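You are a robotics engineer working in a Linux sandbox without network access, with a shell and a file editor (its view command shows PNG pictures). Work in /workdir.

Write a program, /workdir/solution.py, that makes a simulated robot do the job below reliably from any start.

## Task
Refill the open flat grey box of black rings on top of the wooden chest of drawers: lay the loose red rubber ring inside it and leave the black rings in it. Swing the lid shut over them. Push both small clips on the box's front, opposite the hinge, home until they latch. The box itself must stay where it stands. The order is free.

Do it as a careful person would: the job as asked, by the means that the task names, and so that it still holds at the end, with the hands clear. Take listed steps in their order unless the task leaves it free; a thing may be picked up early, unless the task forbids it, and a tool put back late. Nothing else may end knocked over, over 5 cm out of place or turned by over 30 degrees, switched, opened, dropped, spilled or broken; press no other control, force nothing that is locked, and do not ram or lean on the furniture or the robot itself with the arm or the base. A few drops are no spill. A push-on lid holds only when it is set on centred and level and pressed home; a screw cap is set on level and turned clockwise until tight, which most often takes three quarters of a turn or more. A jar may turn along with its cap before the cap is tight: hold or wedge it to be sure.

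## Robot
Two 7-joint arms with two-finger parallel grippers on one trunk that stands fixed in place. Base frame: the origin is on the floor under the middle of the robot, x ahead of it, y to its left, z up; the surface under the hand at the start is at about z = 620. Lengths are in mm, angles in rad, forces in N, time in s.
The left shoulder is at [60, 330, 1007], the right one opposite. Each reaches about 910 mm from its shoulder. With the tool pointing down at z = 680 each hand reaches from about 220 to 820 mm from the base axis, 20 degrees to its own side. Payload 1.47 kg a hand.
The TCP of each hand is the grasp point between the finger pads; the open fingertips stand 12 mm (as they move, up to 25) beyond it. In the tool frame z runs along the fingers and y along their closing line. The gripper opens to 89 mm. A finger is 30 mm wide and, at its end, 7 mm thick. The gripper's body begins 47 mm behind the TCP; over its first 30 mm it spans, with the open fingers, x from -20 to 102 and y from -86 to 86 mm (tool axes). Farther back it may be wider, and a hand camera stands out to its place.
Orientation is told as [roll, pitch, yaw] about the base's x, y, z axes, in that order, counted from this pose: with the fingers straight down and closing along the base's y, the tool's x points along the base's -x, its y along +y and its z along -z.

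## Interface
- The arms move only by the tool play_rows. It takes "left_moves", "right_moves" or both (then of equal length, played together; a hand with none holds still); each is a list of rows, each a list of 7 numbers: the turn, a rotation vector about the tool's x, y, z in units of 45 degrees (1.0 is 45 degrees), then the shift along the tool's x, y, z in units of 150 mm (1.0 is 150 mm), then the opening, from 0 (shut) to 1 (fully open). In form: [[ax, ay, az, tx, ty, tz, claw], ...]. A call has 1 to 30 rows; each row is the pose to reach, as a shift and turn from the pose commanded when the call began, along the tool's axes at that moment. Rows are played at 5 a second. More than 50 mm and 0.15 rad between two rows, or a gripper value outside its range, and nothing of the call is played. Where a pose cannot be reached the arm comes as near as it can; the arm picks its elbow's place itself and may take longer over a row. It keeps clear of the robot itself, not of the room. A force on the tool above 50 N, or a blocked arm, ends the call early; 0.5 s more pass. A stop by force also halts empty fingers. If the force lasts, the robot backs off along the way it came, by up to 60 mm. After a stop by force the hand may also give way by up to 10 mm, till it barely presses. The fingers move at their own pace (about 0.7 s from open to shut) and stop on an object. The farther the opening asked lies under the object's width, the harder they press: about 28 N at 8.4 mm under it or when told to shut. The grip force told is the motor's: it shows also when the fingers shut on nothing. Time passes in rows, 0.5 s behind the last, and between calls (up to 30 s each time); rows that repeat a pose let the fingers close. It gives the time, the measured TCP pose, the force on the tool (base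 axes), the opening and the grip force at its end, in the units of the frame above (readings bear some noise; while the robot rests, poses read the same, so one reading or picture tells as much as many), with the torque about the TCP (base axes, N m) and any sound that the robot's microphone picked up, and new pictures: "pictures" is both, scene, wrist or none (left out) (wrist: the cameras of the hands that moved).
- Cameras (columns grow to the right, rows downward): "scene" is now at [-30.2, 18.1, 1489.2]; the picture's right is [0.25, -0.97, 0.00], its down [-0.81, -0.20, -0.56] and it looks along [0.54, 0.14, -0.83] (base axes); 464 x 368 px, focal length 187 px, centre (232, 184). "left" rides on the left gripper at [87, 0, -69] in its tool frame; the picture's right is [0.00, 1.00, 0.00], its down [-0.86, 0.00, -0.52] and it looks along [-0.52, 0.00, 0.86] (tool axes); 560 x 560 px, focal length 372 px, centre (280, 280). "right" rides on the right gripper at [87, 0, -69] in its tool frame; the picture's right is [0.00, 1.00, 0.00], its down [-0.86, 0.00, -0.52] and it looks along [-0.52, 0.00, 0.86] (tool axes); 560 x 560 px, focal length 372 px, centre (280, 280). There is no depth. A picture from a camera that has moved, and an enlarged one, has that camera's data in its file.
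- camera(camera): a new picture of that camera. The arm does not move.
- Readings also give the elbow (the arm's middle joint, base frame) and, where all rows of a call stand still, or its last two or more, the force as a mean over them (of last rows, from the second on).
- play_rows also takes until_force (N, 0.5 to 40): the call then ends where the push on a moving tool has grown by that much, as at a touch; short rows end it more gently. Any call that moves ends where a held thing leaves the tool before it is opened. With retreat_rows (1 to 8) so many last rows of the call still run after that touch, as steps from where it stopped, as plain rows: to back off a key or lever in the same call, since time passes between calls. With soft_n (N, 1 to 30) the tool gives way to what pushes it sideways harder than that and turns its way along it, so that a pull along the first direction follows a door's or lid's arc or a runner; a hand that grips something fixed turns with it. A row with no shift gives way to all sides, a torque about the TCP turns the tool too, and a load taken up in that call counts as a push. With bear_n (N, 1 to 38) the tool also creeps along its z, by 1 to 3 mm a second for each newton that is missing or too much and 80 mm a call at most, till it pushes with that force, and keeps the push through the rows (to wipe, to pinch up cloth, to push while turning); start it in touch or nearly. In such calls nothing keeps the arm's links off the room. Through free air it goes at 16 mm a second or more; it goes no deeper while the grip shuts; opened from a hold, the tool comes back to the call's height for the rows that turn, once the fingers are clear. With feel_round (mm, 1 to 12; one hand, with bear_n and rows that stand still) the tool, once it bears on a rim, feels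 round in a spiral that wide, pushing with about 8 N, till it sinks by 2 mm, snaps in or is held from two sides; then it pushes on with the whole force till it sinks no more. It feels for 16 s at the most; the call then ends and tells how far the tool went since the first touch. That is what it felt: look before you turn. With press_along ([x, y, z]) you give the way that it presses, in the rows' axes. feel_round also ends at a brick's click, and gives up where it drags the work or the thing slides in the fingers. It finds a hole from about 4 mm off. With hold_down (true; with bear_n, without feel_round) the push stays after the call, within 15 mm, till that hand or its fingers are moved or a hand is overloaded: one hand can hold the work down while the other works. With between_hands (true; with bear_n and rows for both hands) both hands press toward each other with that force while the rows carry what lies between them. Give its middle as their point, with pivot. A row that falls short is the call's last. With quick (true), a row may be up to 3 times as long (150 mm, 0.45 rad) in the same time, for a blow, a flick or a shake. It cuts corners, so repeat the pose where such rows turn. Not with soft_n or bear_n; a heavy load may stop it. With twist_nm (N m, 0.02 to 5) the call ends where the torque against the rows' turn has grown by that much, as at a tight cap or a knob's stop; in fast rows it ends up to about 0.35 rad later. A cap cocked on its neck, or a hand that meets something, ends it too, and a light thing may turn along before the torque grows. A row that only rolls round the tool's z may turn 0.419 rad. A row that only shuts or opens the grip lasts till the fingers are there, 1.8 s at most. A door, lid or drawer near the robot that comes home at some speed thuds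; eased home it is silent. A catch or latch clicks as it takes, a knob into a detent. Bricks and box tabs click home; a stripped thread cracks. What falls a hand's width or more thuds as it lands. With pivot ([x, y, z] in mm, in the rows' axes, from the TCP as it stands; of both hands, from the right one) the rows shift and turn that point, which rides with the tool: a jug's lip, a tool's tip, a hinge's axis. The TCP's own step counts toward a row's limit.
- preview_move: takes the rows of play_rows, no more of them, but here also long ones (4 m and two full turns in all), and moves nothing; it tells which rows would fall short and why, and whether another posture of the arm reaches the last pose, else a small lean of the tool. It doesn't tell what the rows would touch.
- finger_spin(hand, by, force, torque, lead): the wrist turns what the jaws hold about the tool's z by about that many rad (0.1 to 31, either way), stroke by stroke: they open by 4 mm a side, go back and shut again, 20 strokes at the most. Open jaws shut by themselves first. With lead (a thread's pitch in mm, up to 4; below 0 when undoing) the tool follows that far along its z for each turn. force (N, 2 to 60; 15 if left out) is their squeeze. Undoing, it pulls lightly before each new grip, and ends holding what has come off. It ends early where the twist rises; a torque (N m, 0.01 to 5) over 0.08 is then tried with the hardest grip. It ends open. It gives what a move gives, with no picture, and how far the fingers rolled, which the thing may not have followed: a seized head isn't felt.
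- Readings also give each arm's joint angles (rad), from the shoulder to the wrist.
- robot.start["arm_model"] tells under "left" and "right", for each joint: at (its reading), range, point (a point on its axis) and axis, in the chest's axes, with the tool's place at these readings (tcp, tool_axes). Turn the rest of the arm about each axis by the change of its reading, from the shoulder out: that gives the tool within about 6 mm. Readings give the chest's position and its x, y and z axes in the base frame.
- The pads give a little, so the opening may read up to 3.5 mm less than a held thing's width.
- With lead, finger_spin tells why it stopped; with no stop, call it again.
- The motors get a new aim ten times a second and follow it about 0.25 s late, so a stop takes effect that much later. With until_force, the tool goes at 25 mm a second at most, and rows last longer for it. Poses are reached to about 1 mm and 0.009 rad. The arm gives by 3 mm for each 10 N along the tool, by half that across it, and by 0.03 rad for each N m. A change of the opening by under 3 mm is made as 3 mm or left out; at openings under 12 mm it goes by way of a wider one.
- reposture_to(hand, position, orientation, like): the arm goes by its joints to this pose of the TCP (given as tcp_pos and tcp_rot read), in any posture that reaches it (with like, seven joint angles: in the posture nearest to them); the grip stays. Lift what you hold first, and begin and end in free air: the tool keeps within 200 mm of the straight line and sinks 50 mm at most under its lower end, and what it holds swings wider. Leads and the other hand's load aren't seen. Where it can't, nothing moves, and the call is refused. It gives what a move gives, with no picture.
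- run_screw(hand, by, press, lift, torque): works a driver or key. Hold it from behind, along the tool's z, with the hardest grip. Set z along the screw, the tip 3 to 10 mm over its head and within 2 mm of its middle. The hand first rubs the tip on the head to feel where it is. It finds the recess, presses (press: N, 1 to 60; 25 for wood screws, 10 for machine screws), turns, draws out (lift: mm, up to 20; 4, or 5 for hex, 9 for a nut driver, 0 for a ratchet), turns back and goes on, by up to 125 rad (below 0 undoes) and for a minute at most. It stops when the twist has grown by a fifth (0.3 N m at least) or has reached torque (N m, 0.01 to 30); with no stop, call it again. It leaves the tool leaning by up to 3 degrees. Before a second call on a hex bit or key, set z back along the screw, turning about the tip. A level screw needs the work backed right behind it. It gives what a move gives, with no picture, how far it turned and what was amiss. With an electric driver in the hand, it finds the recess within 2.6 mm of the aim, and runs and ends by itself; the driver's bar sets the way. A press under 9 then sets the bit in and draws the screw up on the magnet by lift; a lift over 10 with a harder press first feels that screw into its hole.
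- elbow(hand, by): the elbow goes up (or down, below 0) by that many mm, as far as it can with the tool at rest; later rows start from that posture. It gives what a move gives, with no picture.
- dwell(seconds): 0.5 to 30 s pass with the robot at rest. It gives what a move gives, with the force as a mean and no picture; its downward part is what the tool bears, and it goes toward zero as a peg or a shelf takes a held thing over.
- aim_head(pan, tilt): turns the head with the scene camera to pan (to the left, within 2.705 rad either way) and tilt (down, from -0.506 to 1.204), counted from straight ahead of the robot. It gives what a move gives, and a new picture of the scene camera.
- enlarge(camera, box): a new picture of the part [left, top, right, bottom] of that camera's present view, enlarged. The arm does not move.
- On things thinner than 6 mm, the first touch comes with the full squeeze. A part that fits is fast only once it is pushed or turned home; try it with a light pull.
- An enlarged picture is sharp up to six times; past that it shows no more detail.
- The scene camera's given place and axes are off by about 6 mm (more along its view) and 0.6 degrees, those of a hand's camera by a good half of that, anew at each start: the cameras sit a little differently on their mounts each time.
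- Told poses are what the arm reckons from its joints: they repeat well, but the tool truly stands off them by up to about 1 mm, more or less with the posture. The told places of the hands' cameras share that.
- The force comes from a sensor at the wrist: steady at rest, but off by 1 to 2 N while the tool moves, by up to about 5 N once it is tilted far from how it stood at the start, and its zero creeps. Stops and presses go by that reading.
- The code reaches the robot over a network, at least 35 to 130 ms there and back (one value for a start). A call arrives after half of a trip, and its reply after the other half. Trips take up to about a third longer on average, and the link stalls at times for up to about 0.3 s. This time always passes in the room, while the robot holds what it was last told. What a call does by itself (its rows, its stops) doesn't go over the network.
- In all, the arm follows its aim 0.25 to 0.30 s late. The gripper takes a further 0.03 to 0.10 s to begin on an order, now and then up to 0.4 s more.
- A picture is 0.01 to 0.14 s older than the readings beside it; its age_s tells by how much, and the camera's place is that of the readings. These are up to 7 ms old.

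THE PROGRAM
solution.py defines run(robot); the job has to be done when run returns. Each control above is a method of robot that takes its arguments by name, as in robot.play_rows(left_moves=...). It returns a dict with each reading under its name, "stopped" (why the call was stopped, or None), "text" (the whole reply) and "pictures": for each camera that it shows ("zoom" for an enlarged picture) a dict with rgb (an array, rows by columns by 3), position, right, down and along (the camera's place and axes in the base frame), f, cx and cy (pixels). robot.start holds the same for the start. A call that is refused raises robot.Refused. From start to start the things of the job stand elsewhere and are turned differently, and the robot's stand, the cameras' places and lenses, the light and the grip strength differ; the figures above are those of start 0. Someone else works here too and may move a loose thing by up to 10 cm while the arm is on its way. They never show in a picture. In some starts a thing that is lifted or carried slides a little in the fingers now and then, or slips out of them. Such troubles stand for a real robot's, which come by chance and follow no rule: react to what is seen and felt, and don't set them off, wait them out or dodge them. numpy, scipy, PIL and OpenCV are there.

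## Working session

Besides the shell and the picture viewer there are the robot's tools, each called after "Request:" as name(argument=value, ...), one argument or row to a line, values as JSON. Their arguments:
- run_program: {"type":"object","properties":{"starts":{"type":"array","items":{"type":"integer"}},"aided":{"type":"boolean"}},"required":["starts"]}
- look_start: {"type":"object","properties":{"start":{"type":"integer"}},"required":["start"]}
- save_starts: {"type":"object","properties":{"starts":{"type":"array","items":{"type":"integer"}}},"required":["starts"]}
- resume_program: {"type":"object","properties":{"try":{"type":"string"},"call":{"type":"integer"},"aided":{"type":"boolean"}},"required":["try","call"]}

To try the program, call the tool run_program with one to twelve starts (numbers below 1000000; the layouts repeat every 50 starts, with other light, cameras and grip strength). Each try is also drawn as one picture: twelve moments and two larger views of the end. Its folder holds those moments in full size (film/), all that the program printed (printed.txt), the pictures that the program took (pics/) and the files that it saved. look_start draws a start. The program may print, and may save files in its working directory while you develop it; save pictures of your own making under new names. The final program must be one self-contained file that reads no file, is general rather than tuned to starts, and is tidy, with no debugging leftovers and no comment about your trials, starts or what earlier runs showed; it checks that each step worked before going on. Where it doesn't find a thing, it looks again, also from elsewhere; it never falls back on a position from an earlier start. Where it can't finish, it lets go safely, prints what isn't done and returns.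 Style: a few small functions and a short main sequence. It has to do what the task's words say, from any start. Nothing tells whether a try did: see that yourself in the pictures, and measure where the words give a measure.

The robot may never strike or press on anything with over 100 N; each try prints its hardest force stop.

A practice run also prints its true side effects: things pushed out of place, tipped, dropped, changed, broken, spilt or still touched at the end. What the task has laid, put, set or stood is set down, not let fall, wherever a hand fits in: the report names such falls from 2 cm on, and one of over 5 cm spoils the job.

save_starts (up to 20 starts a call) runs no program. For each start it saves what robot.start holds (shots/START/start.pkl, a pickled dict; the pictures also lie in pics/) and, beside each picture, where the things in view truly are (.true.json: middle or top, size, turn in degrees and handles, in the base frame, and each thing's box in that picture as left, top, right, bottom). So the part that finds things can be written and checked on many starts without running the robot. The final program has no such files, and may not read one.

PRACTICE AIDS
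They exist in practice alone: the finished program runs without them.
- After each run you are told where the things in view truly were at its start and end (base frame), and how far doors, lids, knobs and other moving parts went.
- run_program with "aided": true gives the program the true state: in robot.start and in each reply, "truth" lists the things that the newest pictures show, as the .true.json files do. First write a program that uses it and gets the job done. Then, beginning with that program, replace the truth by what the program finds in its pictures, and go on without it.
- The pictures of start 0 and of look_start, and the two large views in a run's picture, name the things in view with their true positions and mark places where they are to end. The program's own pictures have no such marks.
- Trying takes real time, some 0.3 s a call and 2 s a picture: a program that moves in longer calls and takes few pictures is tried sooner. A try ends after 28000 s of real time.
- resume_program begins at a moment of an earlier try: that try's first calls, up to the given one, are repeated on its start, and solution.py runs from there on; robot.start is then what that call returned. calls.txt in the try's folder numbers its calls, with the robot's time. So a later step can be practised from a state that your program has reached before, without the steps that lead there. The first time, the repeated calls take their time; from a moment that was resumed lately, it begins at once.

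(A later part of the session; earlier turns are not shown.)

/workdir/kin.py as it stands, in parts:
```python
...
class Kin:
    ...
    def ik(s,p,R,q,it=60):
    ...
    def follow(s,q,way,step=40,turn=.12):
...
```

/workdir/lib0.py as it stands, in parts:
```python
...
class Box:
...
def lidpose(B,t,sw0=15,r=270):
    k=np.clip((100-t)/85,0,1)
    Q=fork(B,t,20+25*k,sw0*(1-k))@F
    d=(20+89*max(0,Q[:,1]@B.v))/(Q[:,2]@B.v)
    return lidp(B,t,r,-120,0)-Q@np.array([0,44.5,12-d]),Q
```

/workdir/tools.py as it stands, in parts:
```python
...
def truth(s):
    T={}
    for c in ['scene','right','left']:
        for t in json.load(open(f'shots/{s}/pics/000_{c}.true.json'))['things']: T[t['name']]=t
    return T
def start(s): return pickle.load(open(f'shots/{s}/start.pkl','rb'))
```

```bash
cd /workdir && cat e_old.py && cat tools.py && cat kin.py && cat mm.py && cat pp.sh && ls runs shots
```

```text
F=np.diag([-1.,-1,1])
def euler(R): return Rot.from_matrix(R@DOWN).as_euler('xyz').tolist()
def repost(A,p,R,like):
    rep=A.r.reposture_to(hand=A.h,position=[float(x) for x in p],orientation=euler(R),like=like); A.read(rep); print('REPOST',rep['time_s'],A.p,rep[A.h+'_joint angles'],rep['stopped'])
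def ring_in(robot,T,B,L,R):
    L.go([300,430,1100],DOWN)
    ring=np.array(T['silicone seal']['centre']); D=rot(Z,-.5)@DOWN
    R.go([*ring[:2],900],D,w=64)
    R.go([*ring[:2],700],D,pictures='wrist')
    R.go([*ring[:2],650],D,pictures='wrist')
    R.go([*ring[:2],630],D,until_force=3,step=4,tag='touch')
    z=R.p[2]-tip(R.width); print('table',z)
    R.go([*ring[:2],z+tip(38)+1.2],D,hold=1,pictures='wrist')
    for w in (50,45,41,37):
        state(R.go(w=w,hold=2,pictures='wrist'))
    state(R.go([*ring[:2],800],D,pictures='wrist'))
    s=B.at(0,-45,180)
    state(R.go(s,D,pictures='wrist'))
    R.go(B.at(0,-45,40),D)
    state(R.go(B.at(0,-45,15),D,until_force=3,step=4,tag='touch',pictures='wrist'))
    R.go(R.p+[0,0,1.5],D)
    state(R.go(w=56,hold=3,pictures='wrist'))
    state(R.go(B.at(-60,-45,280),D,w=56,pictures='wrist'))
def lidpose(B,t):
    k=np.clip((110-t)/95,0,1)
    return lidp(B,t,260+20*k,-100,7),fork(B,np.interp(t,[0,10,30,100],[0,0,30,100]),25+20*k,25-15*k)@F
def lid(robot,B,R):
    R.go([520,-300,1050],R.R,w=89)
    p,Q=lidpose(B,110)
    repost(R,[600,-350,1050],Q,[0.1,0.4,0,1.9,2.2,0.5,0.9])
    R.go(p-90*B.v+30*Z,Q,pictures='both')
    state(R.go(p,Q,step=20,pictures='both'))
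    for ts in ((105,100,95,90,85,80),(75,70,65,60,55,50),(45,40,35,30,25,20),(17,15)):
        state(R.path([lidpose(B,t) for t in ts],step=15,turn=.06,pictures='both'))
    Q=R.R
    def at(v,z): return B.at(-121,v,z)-Q@np.array([0,44.5*np.sign(-Q[2,1]),12])
    for v,z in ((-100,55),(-105,48),(-110,48),(-115,48),(-119,47),(-123,44),(-128,40),(-140,40)):
        state(R.go(at(v,z),Q,step=3,pictures='scene',tag=str((v,z))))
    state(R.go(R.p-60*B.v+120*Z,Q,pictures='both'))
def run(robot):
    T=things(robot.start); B=Box(T)
    L=Arm(robot,'left'); R=Arm(robot,'right')
    ring_in(robot,T,B,L,R)
    lid(robot,B,R)
import json,pickle,numpy as np,cv2
from lib0 import *
def load(f):
    d=json.load(open(f[:-4]+'.json')); d={k:(np.array(v) if isinstance(v,list) else v) for k,v in d.items()}
    d['rgb']=cv2.imread(f)[:,:,::-1].copy(); return d
def proj(c,P):
    D=np.asarray(P,float)-np.array(c['position']); z=D@np.array(c['along'])
    return np.stack([c['cx']+c['f']*(D@np.array(c['right']))/z,c['cy']+c['f']*(D@np.array(c['down']))/z],-1)
def ray(c,x,y): return unit(np.array(c['along'])+np.array(c['right'])*(x-c['cx'])/c['f']+np.array(c['down'])*(y-c['cy'])/c['f'])
def onz(c,x,y,z): d=ray(c,x,y); o=np.array(c['position']); return o+d*(z-o[2])/d[2]
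def tri(obs):
    A=np.zeros((3,3));b=np.zeros(3)
    for c,x,y in obs:
        d=ray(c,x,y);M=np.eye(3)-np.outer(d,d);A+=M;b+=M@np.array(c['position'])
    return np.linalg.solve(A,b)
def truth(s):
    T={}
    for c in ['scene','right','left']:
        for t in json.load(open(f'shots/{s}/pics/000_{c}.true.json'))['things']: T[t['name']]=t
    return T
def start(s): return pickle.load(open(f'shots/{s}/start.pkl','rb'))
from tools import *
from scipy.optimize import least_squares
AM=start(0)['arm_model']
class Kin:
    def __init__(s,hand,am=AM):
        m=am[hand]; s.q0=np.array(m['at']); s.rng=np.array(m['range']); s.rng[3,0]=.5; s.pt=np.array(m['point'])+[0,0,1007]; s.ax=np.array([unit(a) for a in m['axis']])
        s.tcp=np.array(m['tcp'])+[0,0,1007]; s.R0=np.array(m['tool_axes']).T
    def fk(s,q,full=False):
        R=np.eye(3);t=np.zeros(3);P=[];A=[]
        Rs=Rot.from_rotvec(s.ax*(q-s.q0)[:,None]).as_matrix()
        for i in range(7):
            P.append(R@s.pt[i]+t);A.append(R@s.ax[i])
            t=t+R@(s.pt[i]-Rs[i]@s.pt[i]);R=R@Rs[i]
        p=R@s.tcp+t
        return (p,R@s.R0,np.array(P),np.array(A)) if full else (p,R@s.R0)
    def ik(s,p,R,q,it=60):
        q=np.array(q,float)
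        for _ in range(it):
            pp,RR,P,A=s.fk(q,True)
            e=np.r_[(p-pp)/300,Rot.from_matrix(R@RR.T).as_rotvec()]
            if np.linalg.norm(e)<1e-4: break
            J=np.vstack([np.cross(A,pp-P).T/300,A.T])
            for _ in range(3):
                dq=J.T@np.linalg.solve(J@J.T+(2e-3+.05*e@e)*np.eye(6),e)
                lock=((q<=s.rng[:,0]+1e-6)&(dq<0))|((q>=s.rng[:,1]-1e-6)&(dq>0))
                if not lock.any(): break
                J[:,lock]=0
            dq*=min(1,.1/np.abs(dq).max())
            q=np.clip(q+dq,s.rng[:,0],s.rng[:,1])
        return q,np.linalg.norm(e[:3])*300,np.linalg.norm(e[3:])
    def follow(s,q,way,step=40,turn=.12):
        p,R=s.fk(q);out=[]
        for P,Q in way:
            rv=Rot.from_matrix(R.T@Q).as_rotvec();n=int(max(1,np.linalg.norm(P-p)/step,np.linalg.norm(rv)/turn))
            worst=0
            for k in range(1,n+1):
                q,e,a=s.ik(p+(P-p)*k/n,R@Rot.from_rotvec(rv*k/n).as_matrix(),q); worst=max(worst,e+300*a)
            out.append((q,worst));p,R=P,Q
        return out
if __name__=='__main__':
    K=Kin('right'); print(K.fk(np.array([0.97, 0.545, -0.445, 1.609, 0.258, 1.049, -2.162])))
    d=start(7);B=Box(truth(7));D=rot(Z,B.yaw)@DOWN
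    Rs=tool(B.d(0,1,-1),B.d(0,-1,-1))
    for q,w in K.follow(np.array(d['right_joint angles']),[(B.at(-60,-20,260),D),(B.at(-170,0,110),D),(B.at(-170,0,300),D),(B.at(0,-230,330),Rs)]): print(np.round(q,2),w)
import sys,cv2,numpy as np
from mont import mont
out,cols,sz=sys.argv[1],int(sys.argv[2]),int(sys.argv[3])
ims=[]
for f in sys.argv[4:]:
    i=cv2.imread(f); k=sz/max(i.shape[:2]); i=cv2.resize(i,None,fx=k,fy=k,interpolation=cv2.INTER_AREA if k<1 else cv2.INTER_CUBIC)
    c=np.zeros((sz,sz,3),np.uint8); c[:i.shape[0],:i.shape[1]]=i[:sz,:sz]
    p=f.split('/'); cv2.putText(c,(p[1][4:]+' ' if len(p)>2 else '')+p[-1][:-4],(3,14),0,.5,(0,255,255),1); ims.append(c)
cv2.imwrite(out,mont(ims,cols))
sed -E "s/T \[[^]]*\] //; s/q \[[^]]*\] //; s/, 'box left clip.*//; s/stop  \[\]//; s/err [^F]*F/F/" $1/printed.txt
runs:
003_start7
004_start7
005_start7
006_start11
007_start11
008_start11
009_start11

shots:
0
1
10
11
12
13
14
15
16
17
18
19
2
20
21
22
23
24
25
26
27
28
29
3
30
31
32
33
34
4
5
6
7
8
9
```

```bash
cd /workdir && bash pp.sh runs/009_start11 | cut -c1-260 | head -120; python3 -c "
from tools import *
import json
d=start(0); print(d.keys()); print(json.dumps(truth(0),indent=0)[:3000]); print({k:(v if k!='rgb' else v.shape) for k,v in d['pictures']['scene'].items()})"; nproc; python3 -c "import cv2,scipy,numpy;print(cv2.__version__,scipy.__version__,numpy.__version__)"
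```

```text
REPOST 43.6 [559.6 -24.4 920.1] [0.112, 0.267, 0.461, 1.979, -0.192, 0.628, 0.134] None
REPOST 48.9 [428.7 189.3 950.3] [-0.012, -0.244, 0.356, 2.332, 0.098, 1.044, 1.332] None
 left t 50.5 p [428.5 189.1 950.2] F [-0.1 -0.1  0. ] w 0.0 23.1 
 right t 51.9 p [559.6 -24.6 920.2] F [ 0.3 -0.1 -0.1] w 0.0 22.1 
 right t 53.4 p [584.1 -52.  747.1] F [ 0.3 -0.1  0.1] w 0.0 22.1 
 right t 55.8 p [584.3 -50.4 714.8] F [0.  0.  0.5] w 0.0 22.4 stop stopped in row 9 (right hand): the force on the tool changed []
press right t 57.2 p [584.2 -50.4 714.7] F [-3.9 -3.6 12.2] w 0.0 21.8 
   TRUTH {'one seal': ([354.0, 47.0, 623.0], -122.0, 0), 'box': ([624.0, 7.0, 640.0], -120.0, 0), 'box lid': -0.0
press right t 58.6 p [583.9 -50.5 714.6] F [-2.7 -5.2 21.2] w 0.0 22.3 
   TRUTH {'one seal': ([354.0, 47.0, 623.0], -122.0, 0), 'box': ([624.0, 7.0, 640.0], -120.0, 0), 'box lid': -0.0
press right t 59.8 p [583.6 -50.3 714.4] F [-2.1 -5.  26. ] w 0.0 22.3 
   TRUTH {'one seal': ([354.0, 47.0, 623.0], -122.0, 0), 'box': ([624.0, 7.0, 640.0], -120.0, 0), 'box lid': -0.0
press right t 61.0 p [583.4 -50.5 714.4] F [ 1.7 -3.4 26.2] w 0.0 21.4 
   TRUTH {'one seal': ([354.0, 47.0, 623.0], -122.0, 0), 'box': ([624.0, 7.0, 640.0], -120.0, 0), 'box lid': -0.0
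press right t 62.0 p [583.3 -50.5 714.4] F [ 2.9 -3.2 27.1] w 0.0 22.3 
   TRUTH {'one seal': ([354.0, 47.0, 623.0], -122.0, 0), 'box': ([624.0, 7.0, 640.0], -120.0, 0), 'box lid': -0.0
press right t 63.0 p [583.2 -50.5 714.4] F [ 3.7 -3.  28. ] w 0.0 22.1 
   TRUTH {'one seal': ([354.0, 47.0, 623.0], -122.0, 0), 'box': ([624.0, 7.0, 640.0], -120.0, 0), 'box lid': -0.0
press right t 64.0 p [583.2 -50.5 714.4] F [ 3.1 -3.5 29.6] w 0.0 22.3 
   TRUTH {'one seal': ([354.0, 47.0, 623.0], -122.0, 0), 'box': ([624.0, 7.0, 640.0], -120.0, 0), 'box lid': -0.0
total [-12.4298366  -2.47      -23.36     ] -12.128579345111943
 left t 66.2 p [395.7  70.9 870.2] F [-0.2  0.1  0. ] w 0.0 22.9 
 left t 68.4 p [407.4  61.3 696.2] F [-0.1 -0.3  0.1] w 0.0 22.8 
 left t 71.1 p [437.2  45.3 696.3] F [-1.7  1.2  1.2] w 0.0 22.9 stop stopped in row 11 (left hand): the force on the tool changed []
-1 left t 72.3 p [438.1  44.8 696.6] F [-3.   1.3  1.5] w 0.0 23.2 
   RF [0.4, -0.4, 1.0] [583.5, -51.0, 714.7] Lu -179.9 -3.2
   TRUTH {'one seal': ([354.0, 47.0, 623.0], -122.0, 0), 'box': ([625.0, 7.0, 640.0], -120.0, 0), 'box lid': -0.0
-1 left t 73.5 p [439.9  43.4 696.2] F [-3.1  0.9  1.5] w 0.0 22.4 
   RF [0.5, -0.2, 0.9] [583.4, -50.8, 714.7] Lu -177.6 -3.1
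   TRUTH {'one seal': ([354.0, 47.0, 623.0], -122.0, 0), 'box': ([626.0, 6.0, 640.0], -120.0, 0), 'box lid': -0.0
-1 left t 74.8 p [441.4  42.6 696.4] F [-3.2  1.7  1.2] w 0.0 22.7 
   RF [0.7, -0.3, 0.9] [583.4, -50.9, 714.7] Lu -175.9 -3.6
   TRUTH {'one seal': ([354.0, 47.0, 623.0], -122.0, 0), 'box': ([628.0, 5.0, 640.0], -120.0, 0), 'box lid': -0.0
-1 left t 76.0 p [444.4  40.9 696.2] F [-1.3  0.7 -0.1] w 0.0 22.1 
   RF [0.3, -0.1, 1.3] [583.3, -50.8, 714.7] Lu -172.5 -1.5
   TRUTH {'one seal': ([354.0, 47.0, 623.0], -122.0, 0), 'box': ([631.0, 4.0, 640.0], -120.0, 0), 'box lid': -0.0
-1 left t 77.2 p [445.   40.6 696.2] F [-3.4  1.4  1.7] w 0.0 22.8 
   RF [0.5, -0.2, 1.0] [583.4, -50.9, 714.7] Lu -171.8 -3.6
   TRUTH {'one seal': ([354.0, 47.0, 623.0], -122.0, 0), 'box': ([631.0, 4.0, 640.0], -120.0, 0), 'box lid': -0.0
-1 left t 78.3 p [446.2  39.8 696.3] F [-3.7  1.5  1.9] w 0.0 22.6 
   RF [0.4, -0.3, 0.9] [583.3, -50.8, 714.7] Lu -170.4 -4.0
   TRUTH {'one seal': ([354.0, 47.0, 623.0], -122.0, 0), 'box': ([633.0, 3.0, 640.0], -119.0, 0), 'box lid': -0.0
-1 left t 79.5 p [448.7  38.6 696.5] F [-3.7  1.6  1.9] w 0.0 23.3 
   RF [0.5, -0.3, 0.9] [583.4, -50.8, 714.7] Lu -167.6 -4.0
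   TRUTH {'one seal': ([354.0, 47.0, 623.0], -122.0, 0), 'box': ([635.0, 2.0, 640.0], -119.0, 0), 'box lid': -0.0
-1 left t 80.8 p [450.4  37.5 696.2] F [-3.9  1.2  1.9] w 0.0 22.8 
   RF [0.6, -0.3, 1.0] [583.4, -50.9, 714.7] Lu -165.6 -4.0
   TRUTH {'one seal': ([354.0, 47.0, 623.0], -122.0, 0), 'box': ([637.0, 2.0, 640.0], -119.0, 0), 'box lid': -0.0
-1 left t 82.0 p [451.7  36.8 696.2] F [-3.8  1.3  1.7] w 0.0 22.6 
   RF [0.5, -0.3, 0.9] [583.3, -50.8, 714.7] Lu -164.1 -3.9
   TRUTH {'one seal': ([354.0, 47.0, 623.0], -122.0, 0), 'box': ([638.0, 1.0, 640.0], -119.0, 0), 'box lid': -0.0
-1 left t 83.2 p [454.7  35.  696.5] F [-2.9  1.6  1.2] w 0.0 22.6 
   RF [0.5, 0.0, 1.2] [583.4, -50.8, 714.7] Lu -160.6 -3.3
   TRUTH {'one seal': ([354.0, 47.0, 623.0], -122.0, 0), 'box': ([641.0, 0.0, 640.0], -119.0, 0), 'box lid': -0.0
-1 left t 84.4 p [455.9  34.4 696. ] F [-3.8  1.5  1.8] w 0.0 22.5 
   RF [0.7, -0.3, 1.3] [583.4, -50.9, 714.7] Lu -159.3 -4.0
   TRUTH {'one seal': ([354.0, 47.0, 623.0], -122.0, 0), 'box': ([642.0, -1.0, 640.0], -119.0, 0), 'box lid': -0.0
-1 left t 85.6 p [457.6  33.5 696.3] F [-3.6  1.8  1.7] w 0.0 22.2 
   RF [0.7, -0.1, 1.2] [583.3, -50.8, 714.7] Lu -157.4 -4.0
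   TRUTH {'one seal': ([354.0, 47.0, 623.0], -122.0, 0), 'box': ([644.0, -1.0, 640.0], -119.0, 0), 'box lid': -0.0
-1 left t 86.8 p [458.9  32.8 696.6] F [-3.1  1.3  1.7] w 0.0 23.1 
   RF [0.7, -0.2, 1.1] [583.4, -50.9, 714.7] Lu -155.9 -3.3
   TRUTH {'one seal': ([354.0, 47.0, 623.0], -122.0, 0), 'box': ([645.0, -2.0, 640.0], -119.0, 0), 'box lid': -0.0
-1 left t 88.0 p [461.7  31.  695.8] F [-1.6  0.3  0.2] w 0.0 22.3 
   RF [0.5, 0.0, 1.4] [583.3, -50.8, 714.7] Lu -152.6 -1.5
   TRUTH {'one seal': ([354.0, 47.0, 623.0], -122.0, 0), 'box': ([648.0, -3.0, 640.0], -118.0, 0), 'box lid': -0.0
-1 left t 89.2 p [462.5  30.7 695.9] F [-3.4  1.2  1.7] w 0.0 22.4 
   RF [0.7, -0.3, 1.2] [583.4, -50.9, 714.7] Lu -151.7 -3.5
   TRUTH {'one seal': ([354.0, 47.0, 623.0], -122.0, 0), 'box': ([649.0, -3.0, 640.0], -118.0, 0), 'box lid': -0.0
 left t 90.1 p [428.8  50.6 695.9] F [-0.1 -0.2  0.3] w 0.0 23.3 
   TRUTH {'one seal': ([354.0, 47.0, 623.0], -122.0, 0), 'box': ([649.0, -3.0, 640.0], -118.0, 0), 'box lid': -0.0
 left t 91.3 p [394.6  70.6 819.3] F [-0.4 -0.1 -0.2] w 0.0 22.9 
   TRUTH {'one seal': ([354.0, 47.0, 623.0], -122.0, 0), 'box': ([649.0, -3.0, 640.0], -118.0, 0), 'box lid': -0.0
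 right t 94.1 p [596.2 -49.1 787.8] F [ 0.1 -0.3  0.1] w 0.0 22.7 
   TRUTH {'one seal': ([354.0, 47.0, 623.0], -122.0, 0), 'box': ([649.0, -3.0, 640.0], -118.0, 0), 'box lid': -0.0
 right t 95.5 p [643.5  53.7 747.3] F [0.1 0.2 0.2] w 0.0 21.9 
 right t 97.8 p [644.7  53.3 714.9] F [-0.2  0.1  1. ] w 0.0 21.6 stop stopped in row 9 (right hand): the force on the tool changed []
 right t 100.8 p [644.3  53.  714.6] F [-1.8 -5.5 30.5] w 0.0 22.3 
   TRUTH {'one seal': ([354.0, 47.0, 623.0], -122.0, 0), 'box': ([649.0, -3.0, 640.0], -118.0, 0), 'box lid': -0.0
 left t 102.8 p [454.5 172.8 870.2] F [-0.1 -0.1  0.2] w 0.0 22.8 
 left t 105.0 p [467.6 166.4 695.7] F [-0.2 -0.3  0.4] w 0.0 22.8 
 left t 108.2 p [510.5 141.5 695.9] F [-0.5 -0.2  0.1] w 0.0 22.8 
-1 left t 109.2 p [511.9 141.3 696.2] F [-0.6  0.6  0.4] w 0.0 22.9 
   RF [-1.7, -5.3, 30.3] [644.3, 53.0, 714.6] Lu -164.2 -0.8
   TRUTH {'one seal': ([354.0, 47.0, 623.0], -122.0, 0), 'box': ([649.0, -3.0, 640.0], -118.0, 0), 'box lid': -0.0
-1 left t 110.2 p [513.5 139.9 696.2] F [-1.  -0.2  0.5] w 0.0 22.4 
   RF [-1.5, -5.2, 30.3] [644.3, 53.0, 714.6] Lu -162.1 -0.8
   TRUTH {'one seal': ([354.0, 47.0, 623.0], -122.0, 0), 'box': ([649.0, -3.0, 640.0], -118.0, 0), 'box lid': -0.0
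-1 left t 111.2 p [515.5 138.9 696.7] F [-0.4  0.5  0.4] w 0.0 22.4 
   RF [-1.7, -5.3, 30.4] [644.3, 53.0, 714.6] Lu -159.9 -0.6
   TRUTH {'one seal': ([354.0, 47.0, 623.0], -122.0, 0), 'box': ([649.0, -3.0, 640.0], -118.0, 0), 'box lid': -0.0
-1 left t 112.2 p [517.1 137.8 695.9] F [-0.3  0.   0.3] w 0.0 22.8 
   RF [-1.7, -5.4, 30.4] [644.3, 53.0, 714.6] Lu -158.0 -0.3
   TRUTH {'one seal': ([354.0, 47.0, 623.0], -122.0, 0), 'box': ([649.0, -3.0, 640.0], -118.0, 0), 'box lid': -0.0
-1 left t 113.2 p [518.8 137.2 696.3] F [-0.6  0.2 -0.1] w 0.0 23.4 
   RF [-1.5, -5.1, 30.3] [644.3, 53.1, 714.6] Lu -156.2 -0.6
   TRUTH {'one seal': ([354.0, 47.0, 623.0], -122.0, 0), 'box': ([649.0, -3.0, 640.0], -118.0, 0), 'box lid': -0.0
-1 left t 114.2 p [519.3 136.4 695.7] F [-3.4  1.9  1.4] w 0.0 22.9 
   RF [-1.6, -5.2, 30.3] [644.3, 53.1, 714.6] Lu -155.4 -3.9
   TRUTH {'one seal': ([354.0, 47.0, 623.0], -122.0, 0), 'box': ([649.0, -3.0, 640.0], -118.0, 0), 'box lid': -0.0
-1 left t 115.2 p [519.7 136.1 695.8] F [-5.3  3.5  2.5] w 0.0 22.6 
   RF [-1.4, -5.1, 30.2] [644.3, 53.1, 714.6] Lu -154.9 -6.3
   TRUTH {'one seal': ([354.0, 47.0, 623.0], -122.0, 0), 'box': ([649.0, -3.0, 640.0], -118.0, 0), 'box lid': -0.0
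-1 left t 116.2 p [520.4 135.7 696. ] F [-7.8  4.3  4.3] w 0.0 22.6 
   RF [-1.1, -5.0, 30.0] [644.3, 53.1, 714.6] Lu -154.1 -8.9
   TRUTH {'one seal': ([354.0, 47.0, 623.0], -122.0, 0), 'box': ([649.0, -3.0, 640.0], -118.0, 0), 'box lid': -0.0
-1 left t 117.2 p [522.5 135.  695.9] F [-8.8  4.1  4.7] w 0.0 22.2 
   RF [-1.2, -5.1, 30.0] [644.3, 53.1, 714.6] Lu -151.9 -9.7
   TRUTH {'one seal': ([354.0, 47.0, 623.0], -122.0, 0), 'box': ([649.0, -3.0, 640.0], -118.0, 0), 'box lid': -0.0
-1 left t 118.2 p [523.5 134.3 695.8] F [-10.4   5.5   6.9] w 0.0 22.3 stop  ['heard: click']
   RF [-1.1, -5.0, 29.9] [644.4, 53.1, 714.6] Lu -150.7 -11.8
   TRUTH {'one seal': ([354.0, 47.0, 623.0], -122.0, 0), 'box': ([649.0, -3.0, 640.0], -118.0, 0), 'box lid': -0.0
 left t 119.8 p [493.4 151.1 695.2] F [-0.2 -0.3  0. ] w 0.0 22.4 
   TRUTH {'one seal': ([354.0, 47.0, 623.0], -122.0, 0), 'box': ([649.0, -3.0, 640.0], -118.0, 0), 'box lid': -0.0
 left t 121.0 p [454.  174.2 819.9] F [-0.1  0.   0.4] w 0.0 22.8 
   TRUTH {'one seal': ([354.0, 47.0, 623.0], -122.0, 0), 'box': ([649.0, -3.0, 640.0], -118.0, 0), 'box lid': -0.0
 right t 123.7 p [646.4  53.9 752.4] F [0. 0. 0.] w 0.0 22.0 
   TRUTH {'one seal': ([354.0, 47.0, 623.0], -122.0, 0), 'box': ([650.0, -3.0, 640.0], -118.0, 0), 'box lid': -0.0
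 right t 125.6 p [559.4 -25.5 950.2] F [-0.1  0.3  0.2] w 0.0 22.0 
dict_keys(['stopped', 'text', 'time_s', 'left_tcp_pos', 'left_tcp_rot', 'left_contact_force', 'left_torque', 'left_gripper_width', 'left_grasp_force', 'left_joint angles', 'left_elbow', 'right_tcp_pos', 'right_tcp_rot', 'right_contact_force', 'right_torque', 'right_gripper_width', 'right_grasp_force', 'right_joint angles', 'right_elbow', 'chest position', 'chest axes', 'head pan, tilt', 'pictures', 'arm_model'])
{
"silicone seal": {
"name": "silicone seal",
"centre": [
292.0,
-11.0,
623.0
],
"size": [
47.0,
44.0,
6.0
],
"yaw": 85.0,
"tilt": 0,
"foot_top_z": [
620.0,
626.0
],
"box": [
99,
94,
130,
127
]
},
"seal box": {
"name": "seal box",
"centre": [
682.0,
183.0,
640.0
],
"size": [
240.0,
310.0,
40.0
],
"yaw": -114.0,
"tilt": 0,
"foot_top_z": [
620.0,
660.0
],
"box": [
172,
229,
336,
387
]
},
"seal box lid": {
"name": "seal box lid",
"centre": [
876.0,
96.0,
812.0
],
"handles": [
[
900.0,
85.0,
967.0
]
],
"moves": "turns",
"axis": [
0.41,
0.91,
0.0
],
"pivot": [
827.0,
118.0,
660.0
],
"now": 102.1,
"shut_open": [
0.0,
110.0
],
"box": [
109,
359,
273,
560
]
},
"seal box left clip": {
"name": "seal box left clip",
"centre": [
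548.0,
308.0,
664.0
],
"handles": [
[
542.0,
311.0,
674.0
]
],
"moves": "turns",
"axis": [
-0.41,
-0.91,
0.0
],
"pivot": [
560.0,
303.0,
642.0
],
"now": 30.0,
"shut_open": [
0.0,
80.0
],
"box": [
300,
261,
328,
273
]
},
"seal box right clip": {
"name": "seal box right clip",
"centre": [
499.0,
199.0,
664.0
],
"handles": [
[
493.0,
201.0,
674.0
]
],
"moves": "turns",
"axis": [
-0.41,
-0.91,
0.0
],
"pivot": [
511.0,
193.0,
642.0
],
"now": 30.0,
"shut_open": [
0.0,
80.0
],
"box": [
241,
236,
266,
249
]
},
"cap": {
"name": "cap",
"centre": [
388.0,
-220.0,
749.0
],
"size": [
47.0,
47.0,
26.0
],
"yaw": 140.0,
"tilt": 0,
"foot_top_z": [
736.0,
762.0
]
}
}
{'position': array([ -30.2,   18.1, 1489.2]), 'right': array([ 0.2456, -0.9694,  0.    ]), 'down': array([-0.8062, -0.2043, -0.5552]), 'along': array([ 0.5382,  0.1364, -0.8317]), 'f': 186.8, 'cx': 232.0, 'cy': 184.0, 'age_s': 0.101, 'rgb': (368, 464, 3)}
2
4.12.0 1.16.1 2.3.5
```

```bash
cd /workdir && python3 mm.py v/a.png 3 560 shots/0/pics/000_scene.png shots/0/pics/000_right.png shots/0/pics/000_left.png shots/20/pics/000_scene.png shots/20/pics/000_right.png shots/20/pics/000_left.png; cat mont.py; ls runs/007_start11/pics | head -80
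```

```text
import pickle,sys,numpy as np,cv2
def mont(ims,cols,size=None):
    if size: ims=[cv2.resize(i,size,interpolation=cv2.INTER_AREA) for i in ims]
    while len(ims)%cols: ims.append(np.zeros_like(ims[0]))
    return np.vstack([np.hstack(ims[i:i+cols]) for i in range(0,len(ims),cols)])
if __name__=='__main__':
  for cam,sz in (('scene',(464,368)),('right',(400,400))):
    for k,rng in enumerate((range(1,13),range(13,25),range(25,35))):
        ims=[]
        for s in rng:
            d=pickle.load(open(f'shots/{s}/start.pkl','rb'))
            im=d['pictures'][cam]['rgb'][:,:,::-1].copy()
            cv2.putText(im,str(s),(5,25),0,0.9,(0,255,255),2)
            ims.append(im)
        cv2.imwrite(f'v/m_{cam}{k}.png',mont(ims,4,sz))
000_left.json
000_left.png
000_right.json
000_right.png
000_scene.json
000_scene.png
005_right.json
005_right.png
006_right.json
006_right.png
007_right.json
007_right.png
009_right.json
009_right.png
010_right.json
010_right.png
012_right.json
012_right.png
013_right.json
013_right.png
014_right.json
014_right.png
015_right.json
015_right.png
016_right.json
016_right.png
018_right.json
018_right.png
019_right.json
019_right.png
020_right.json
020_right.png
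021_right.json
021_right.png
022_right.json
022_right.png
023_right.json
023_right.png
025_right.json
025_right.png
026_right.json
026_right.png
027_right.json
027_right.png
028_right.json
028_right.png
028_scene.json
028_scene.png
```

View /workdir/v/a.png

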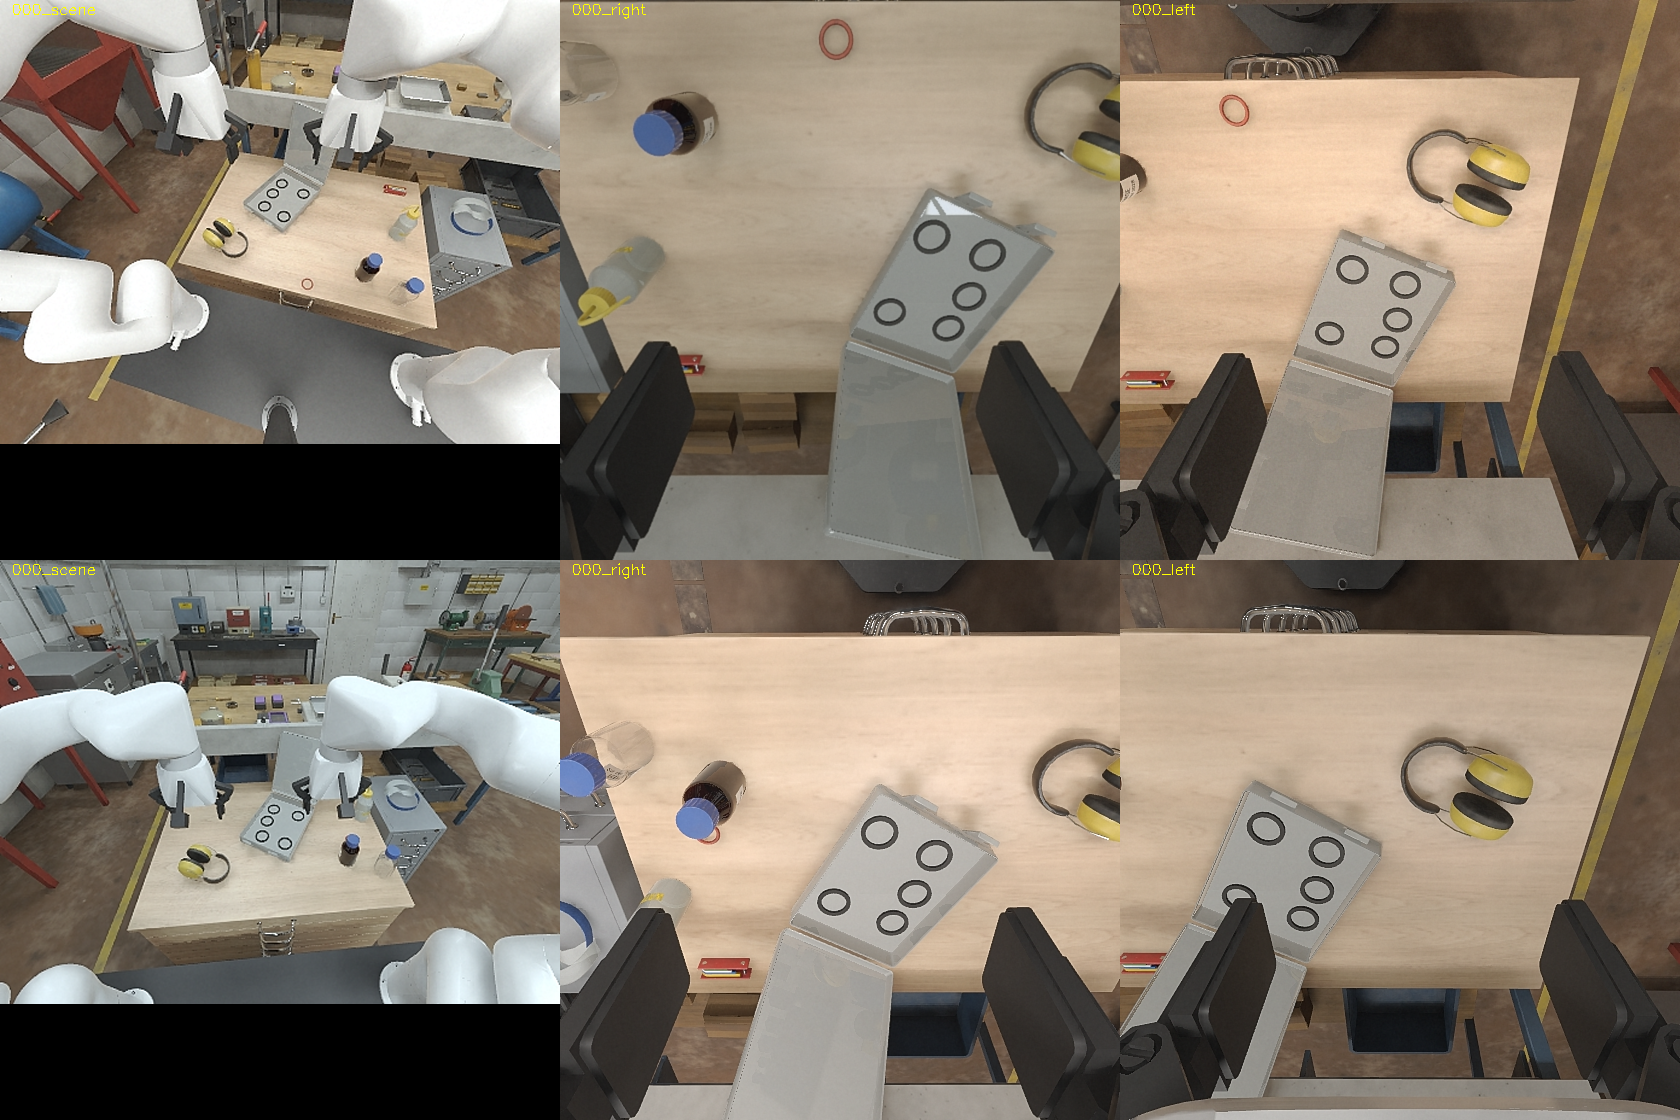

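```bash
cd /workdir && cat > t.py <<'E'
from kin import *
K=Kin('right'); S=np.array([60,-330,1007.])
def reach(p,Q):
    a=(p-S)@Q[:,2]; b=np.linalg.norm(p-S-a*Q[:,2]); return np.hypot(a-247,b-76)
for s in range(35):
    T=truth(s);B=Box(T); th=T['seal box lid']['now']; ring=np.array(T['silicone seal']['centre']) if 'silicone seal' in T else None
    out=[]
    for sw in (0,10,15,25):
        p,Q=lidpose(B,th-7.5,sw)
        q,e,a=K.ik(p-90*Q[:,2],Q,[0.1,0.4,0,1.9,2.2,0.5,0.9],200)
        res=K.follow(q,[lidpose(B,t,sw) for t in np.arange(th-7.5,5,-8)])
        out.append((sw,round(reach(p,Q)),round(e+300*a),round(max(w for q,w in res))))
    d=ring-B.c
    print(s,B.c[:2],round(np.degrees(B.yaw)),th,ring[:2],'ring uv',round(d@B.u),round(d@B.v),'rad',round(np.hypot(*(ring-S)[:2])),out,start(s)['right_tcp_pos'],start(s)['left_tcp_pos'])
E
python3 t.py
```

```text
0 [682. 183.] -24 102.1 [292. -11.] ring uv -277 -336 rad 394 [(0, 634, 0, 0), (10, 621, 0, 0), (15, 618, 0, 0), (25, 621, 0, 0)] [391.9, -7.5, 1143.8] [303.7, 247.1, 1185.6]
1 [647.  58.] -31 110.0 [ 587. -169.] ring uv 65 -225 rad 551 [(0, 570, 0, 0), (10, 553, 0, 0), (15, 549, 0, 0), (25, 551, 0, 0)] [386.0, -63.7, 1204.7] [332.3, 207.0, 1188.6]
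2 [666. -25.] -35 106.4 [ 278. -317.] ring uv -150 -462 rad 218 [(0, 553, 0, 0), (10, 534, 0, 0), (15, 529, 0, 0), (25, 528, 0, 0)] [348.9, -177.6, 1179.3] [357.6, 159.5, 1163.5]
3 [604. -53.] -32 110.0 [ 429. -312.] ring uv -11 -312 rad 369 [(0, 532, 0, 0), (10, 508, 0, 0), (15, 501, 0, 0), (25, 496, 0, 0)] [365.2, -142.2, 1170.2] [373.5, 117.8, 1124.5]
4 [647. -79.] -31 110.0 [ 372. -133.] ring uv -208 -188 rad 369 [(0, 586, 0, 0), (10, 561, 0, 0), (15, 552, 0, 0), (25, 546, 0, 0)] [339.2, -195.0, 1139.4] [356.3, 162.4, 1209.0]
5 [647.  82.] -31 110.0 [ 299. -178.] ring uv -164 -402 rad 283 [(0, 570, 0, 0), (10, 555, 0, 0), (15, 552, 0, 0), (25, 556, 0, 0)] [379.1, -97.7, 1111.2] [406.3, 275.3, 1114.4]
6 [647. -65.] -31 110.0 [ 608. -349.] ring uv 113 -264 rad 548 [(0, 583, 0, 0), (10, 558, 0, 0), (15, 551, 0, 0), (25, 545, 0, 0)] [353.1, -167.7, 1164.7] [375.2, 112.2, 1115.2]
7 [610.   0.] -30 110.0 [286.  22.] ring uv -292 -143 rad 418 [(0, 543, 0, 0), (10, 521, 0, 0), (15, 515, 0, 0), (25, 513, 0, 0)] [364.3, -143.6, 1128.0] [332.7, 206.6, 1183.8]
8 [638. -50.] -30 110.0 [ 338. -157.] ring uv -206 -243 rad 327 [(0, 578, 0, 0), (10, 554, 0, 0), (15, 546, 0, 0), (25, 540, 0, 0)] [355.8, -163.6, 1153.7] [366.3, 139.2, 1134.2]
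9 [587.   0.] -30 110.0 [ 291. -229.] ring uv -142 -346 rad 252 [(0, 520, 0, 0), (10, 498, 0, 0), (15, 492, 0, 0), (25, 491, 0, 0)] [363.5, -146.8, 1178.6] [349.5, 176.9, 1114.9]
10 [647. -64.] -31 110.0 [ 314. -374.] ring uv -126 -437 rad 258 [(0, 583, 0, 0), (10, 558, 0, 0), (15, 550, 0, 0), (25, 545, 0, 0)] [339.3, -194.7, 1172.5] [371.8, 123.7, 1131.6]
11 [619.   0.] -30 110.0 [354.  47.] ring uv -253 -92 rad 478 [(0, 552, 0, 0), (10, 530, 0, 0), (15, 524, 0, 0), (25, 522, 0, 0)] [366.8, -137.6, 1165.0] [330.0, 210.9, 1184.9]
12 [647.  72.] -31 110.0 [293.  10.] ring uv -272 -235 rad 412 [(0, 570, 0, 0), (10, 554, 0, 0), (15, 550, 0, 0), (25, 554, 0, 0)] [318.9, -32.7, 1167.9] [321.0, 224.1, 1203.3]
13 [647. -59.] -31 110.0 [ 565. -359.] ring uv 84 -299 rad 506 [(0, 582, 0, 0), (10, 558, 0, 0), (15, 550, 0, 0), (25, 545, 0, 0)] [357.4, -160.2, 1204.4] [368.0, 133.3, 1155.3]
14 [647.  39.] -31 110.0 [ 292. -264.] ring uv -148 -443 rad 241 [(0, 570, 0, 0), (10, 552, 0, 0), (15, 547, 0, 0), (25, 549, 0, 0)] [368.7, -131.3, 1187.1] [401.4, 230.1, 1176.8]
15 [647. -68.] -31 110.0 [ 648. -307.] ring uv 124 -204 rad 588 [(0, 584, 0, 0), (10, 559, 0, 0), (15, 551, 0, 0), (25, 545, 0, 0)] [355.9, -163.1, 1138.5] [378.6, 99.8, 1131.9]
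16 [647. -92.] -31 110.0 [ 589. -368.] ring uv 92 -266 rad 530 [(0, 589, 0, 0), (10, 563, 0, 0), (15, 555, 0, 0), (25, 547, 0, 0)] [432.5, -235.1, 1146.7] [384.5, 71.7, 1132.3]
17 [647.  78.] -31 110.0 [352. 153.] ring uv -291 -88 rad 564 [(0, 570, 0, 0), (10, 554, 0, 0), (15, 551, 0, 0), (25, 555, 0, 0)] [386.4, -66.7, 1158.1] [366.8, 281.6, 1197.5]
18 [647. -44.] -31 110.0 [ 305. -278.] ring uv -173 -377 rad 250 [(0, 579, 0, 0), (10, 556, 0, 0), (15, 548, 0, 0), (25, 544, 0, 0)] [365.8, -140.3, 1115.6] [355.7, 165.0, 1206.6]
19 [623. -82.] -29 110.0 [ 492. -324.] ring uv 3 -275 rad 432 [(0, 577, 0, 0), (10, 550, 0, 0), (15, 541, 0, 0), (25, 532, 0, 0)] [321.0, -224.4, 1144.4] [379.7, 96.4, 1104.2]
20 [697. -70.] -31 110.0 [ 593. -382.] ring uv 72 -321 rad 536 [(0, 633, 0, 0), (10, 609, 0, 0), (15, 601, 0, 0), (25, 595, 0, 0)] [359.8, -155.1, 1107.1] [365.4, 141.5, 1101.3]
21 [647.  79.] -31 110.0 [ 593. -198.] ring uv 96 -265 rad 549 [(0, 570, 0, 0), (10, 554, 0, 0), (15, 551, 0, 0), (25, 555, 0, 0)] [378.1, -101.5, 1184.0] [363.7, 286.2, 1143.3]
22 [647.  44.] -31 110.0 [400. 134.] ring uv -258 -50 rad 575 [(0, 570, 0, 0), (10, 552, 0, 0), (15, 548, 0, 0), (25, 549, 0, 0)] [377.0, -107.4, 1119.2] [389.8, 249.5, 1130.0]
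23 [697.  12.] -31 110.0 [337.   6.] ring uv -305 -191 rad 435 [(0, 621, 0, 0), (10, 602, 0, 0), (15, 596, 0, 0), (25, 595, 0, 0)] [372.1, -122.2, 1117.7] [342.7, 188.6, 1156.8]
24 [647. -42.] -31 110.0 [402. -43.] ring uv -209 -127 rad 446 [(0, 579, 0, 0), (10, 555, 0, 0), (15, 548, 0, 0), (25, 544, 0, 0)] [357.0, -161.4, 1175.1] [363.9, 144.3, 1143.9]
25 [647. -34.] -31 110.0 [268. -96.] ring uv -293 -248 rad 313 [(0, 577, 0, 0), (10, 555, 0, 0), (15, 548, 0, 0), (25, 544, 0, 0)] [348.2, -178.8, 1165.0] [360.5, 153.2, 1196.5]
26 [616.   0.] -30 110.0 [ 336. -113.] ring uv -186 -238 rad 351 [(0, 549, 0, 0), (10, 527, 0, 0), (15, 521, 0, 0), (25, 519, 0, 0)] [369.2, -131.0, 1182.8] [358.4, 156.1, 1138.1]
27 [556. -50.] -30 110.0 [320. -15.] ring uv -222 -88 rad 408 [(0, 498, 0, 0), (10, 473, 0, 0), (15, 465, 0, 0), (25, 459, 0, 0)] [368.7, -128.9, 1186.4] [355.3, 163.3, 1180.2]
28 [647. -95.] -31 110.0 [ 357. -364.] ring uv -110 -380 rad 299 [(0, 590, 0, 0), (10, 564, 0, 0), (15, 555, 0, 0), (25, 547, 0, 0)] [317.9, -228.2, 1203.2] [369.9, 128.6, 1123.5]
29 [647. -97.] -31 110.0 [ 565. -348.] ring uv 59 -257 rad 505 [(0, 591, 0, 0), (10, 564, 0, 0), (15, 555, 0, 0), (25, 547, 0, 0)] [352.0, -171.4, 1116.1] [371.8, 124.2, 1143.5]
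30 [647.  -8.] -31 110.0 [ 303. -112.] ring uv -241 -266 rad 326 [(0, 574, 0, 0), (10, 553, 0, 0), (15, 547, 0, 0), (25, 545, 0, 0)] [373.2, -119.9, 1210.2] [363.8, 146.3, 1150.1]
31 [572.   0.] -30 110.0 [ 305. -140.] ring uv -161 -255 rad 310 [(0, 505, 0, 0), (10, 484, 0, 0), (15, 477, 0, 0), (25, 476, 0, 0)] [358.4, -157.5, 1160.9] [364.5, 143.6, 1148.1]
32 [600.  50.] -30 110.0 [290. 116.] ring uv -301 -98 rad 502 [(0, 530, 0, 0), (10, 512, 0, 0), (15, 507, 0, 0), (25, 509, 0, 0)] [384.0, -78.2, 1121.4] [358.6, 292.5, 1155.4]
33 [647. -49.] -31 110.0 [ 314. -381.] ring uv -114 -456 rad 259 [(0, 580, 0, 0), (10, 556, 0, 0), (15, 549, 0, 0), (25, 544, 0, 0)] [353.4, -168.2, 1102.3] [371.7, 124.0, 1145.5]
34 [647. -63.] -31 110.0 [380. -46.] ring uv -238 -123 rad 428 [(0, 583, 0, 0), (10, 558, 0, 0), (15, 550, 0, 0), (25, 545, 0, 0)] [348.7, -177.1, 1120.4] [372.8, 120.5, 1153.3]
```

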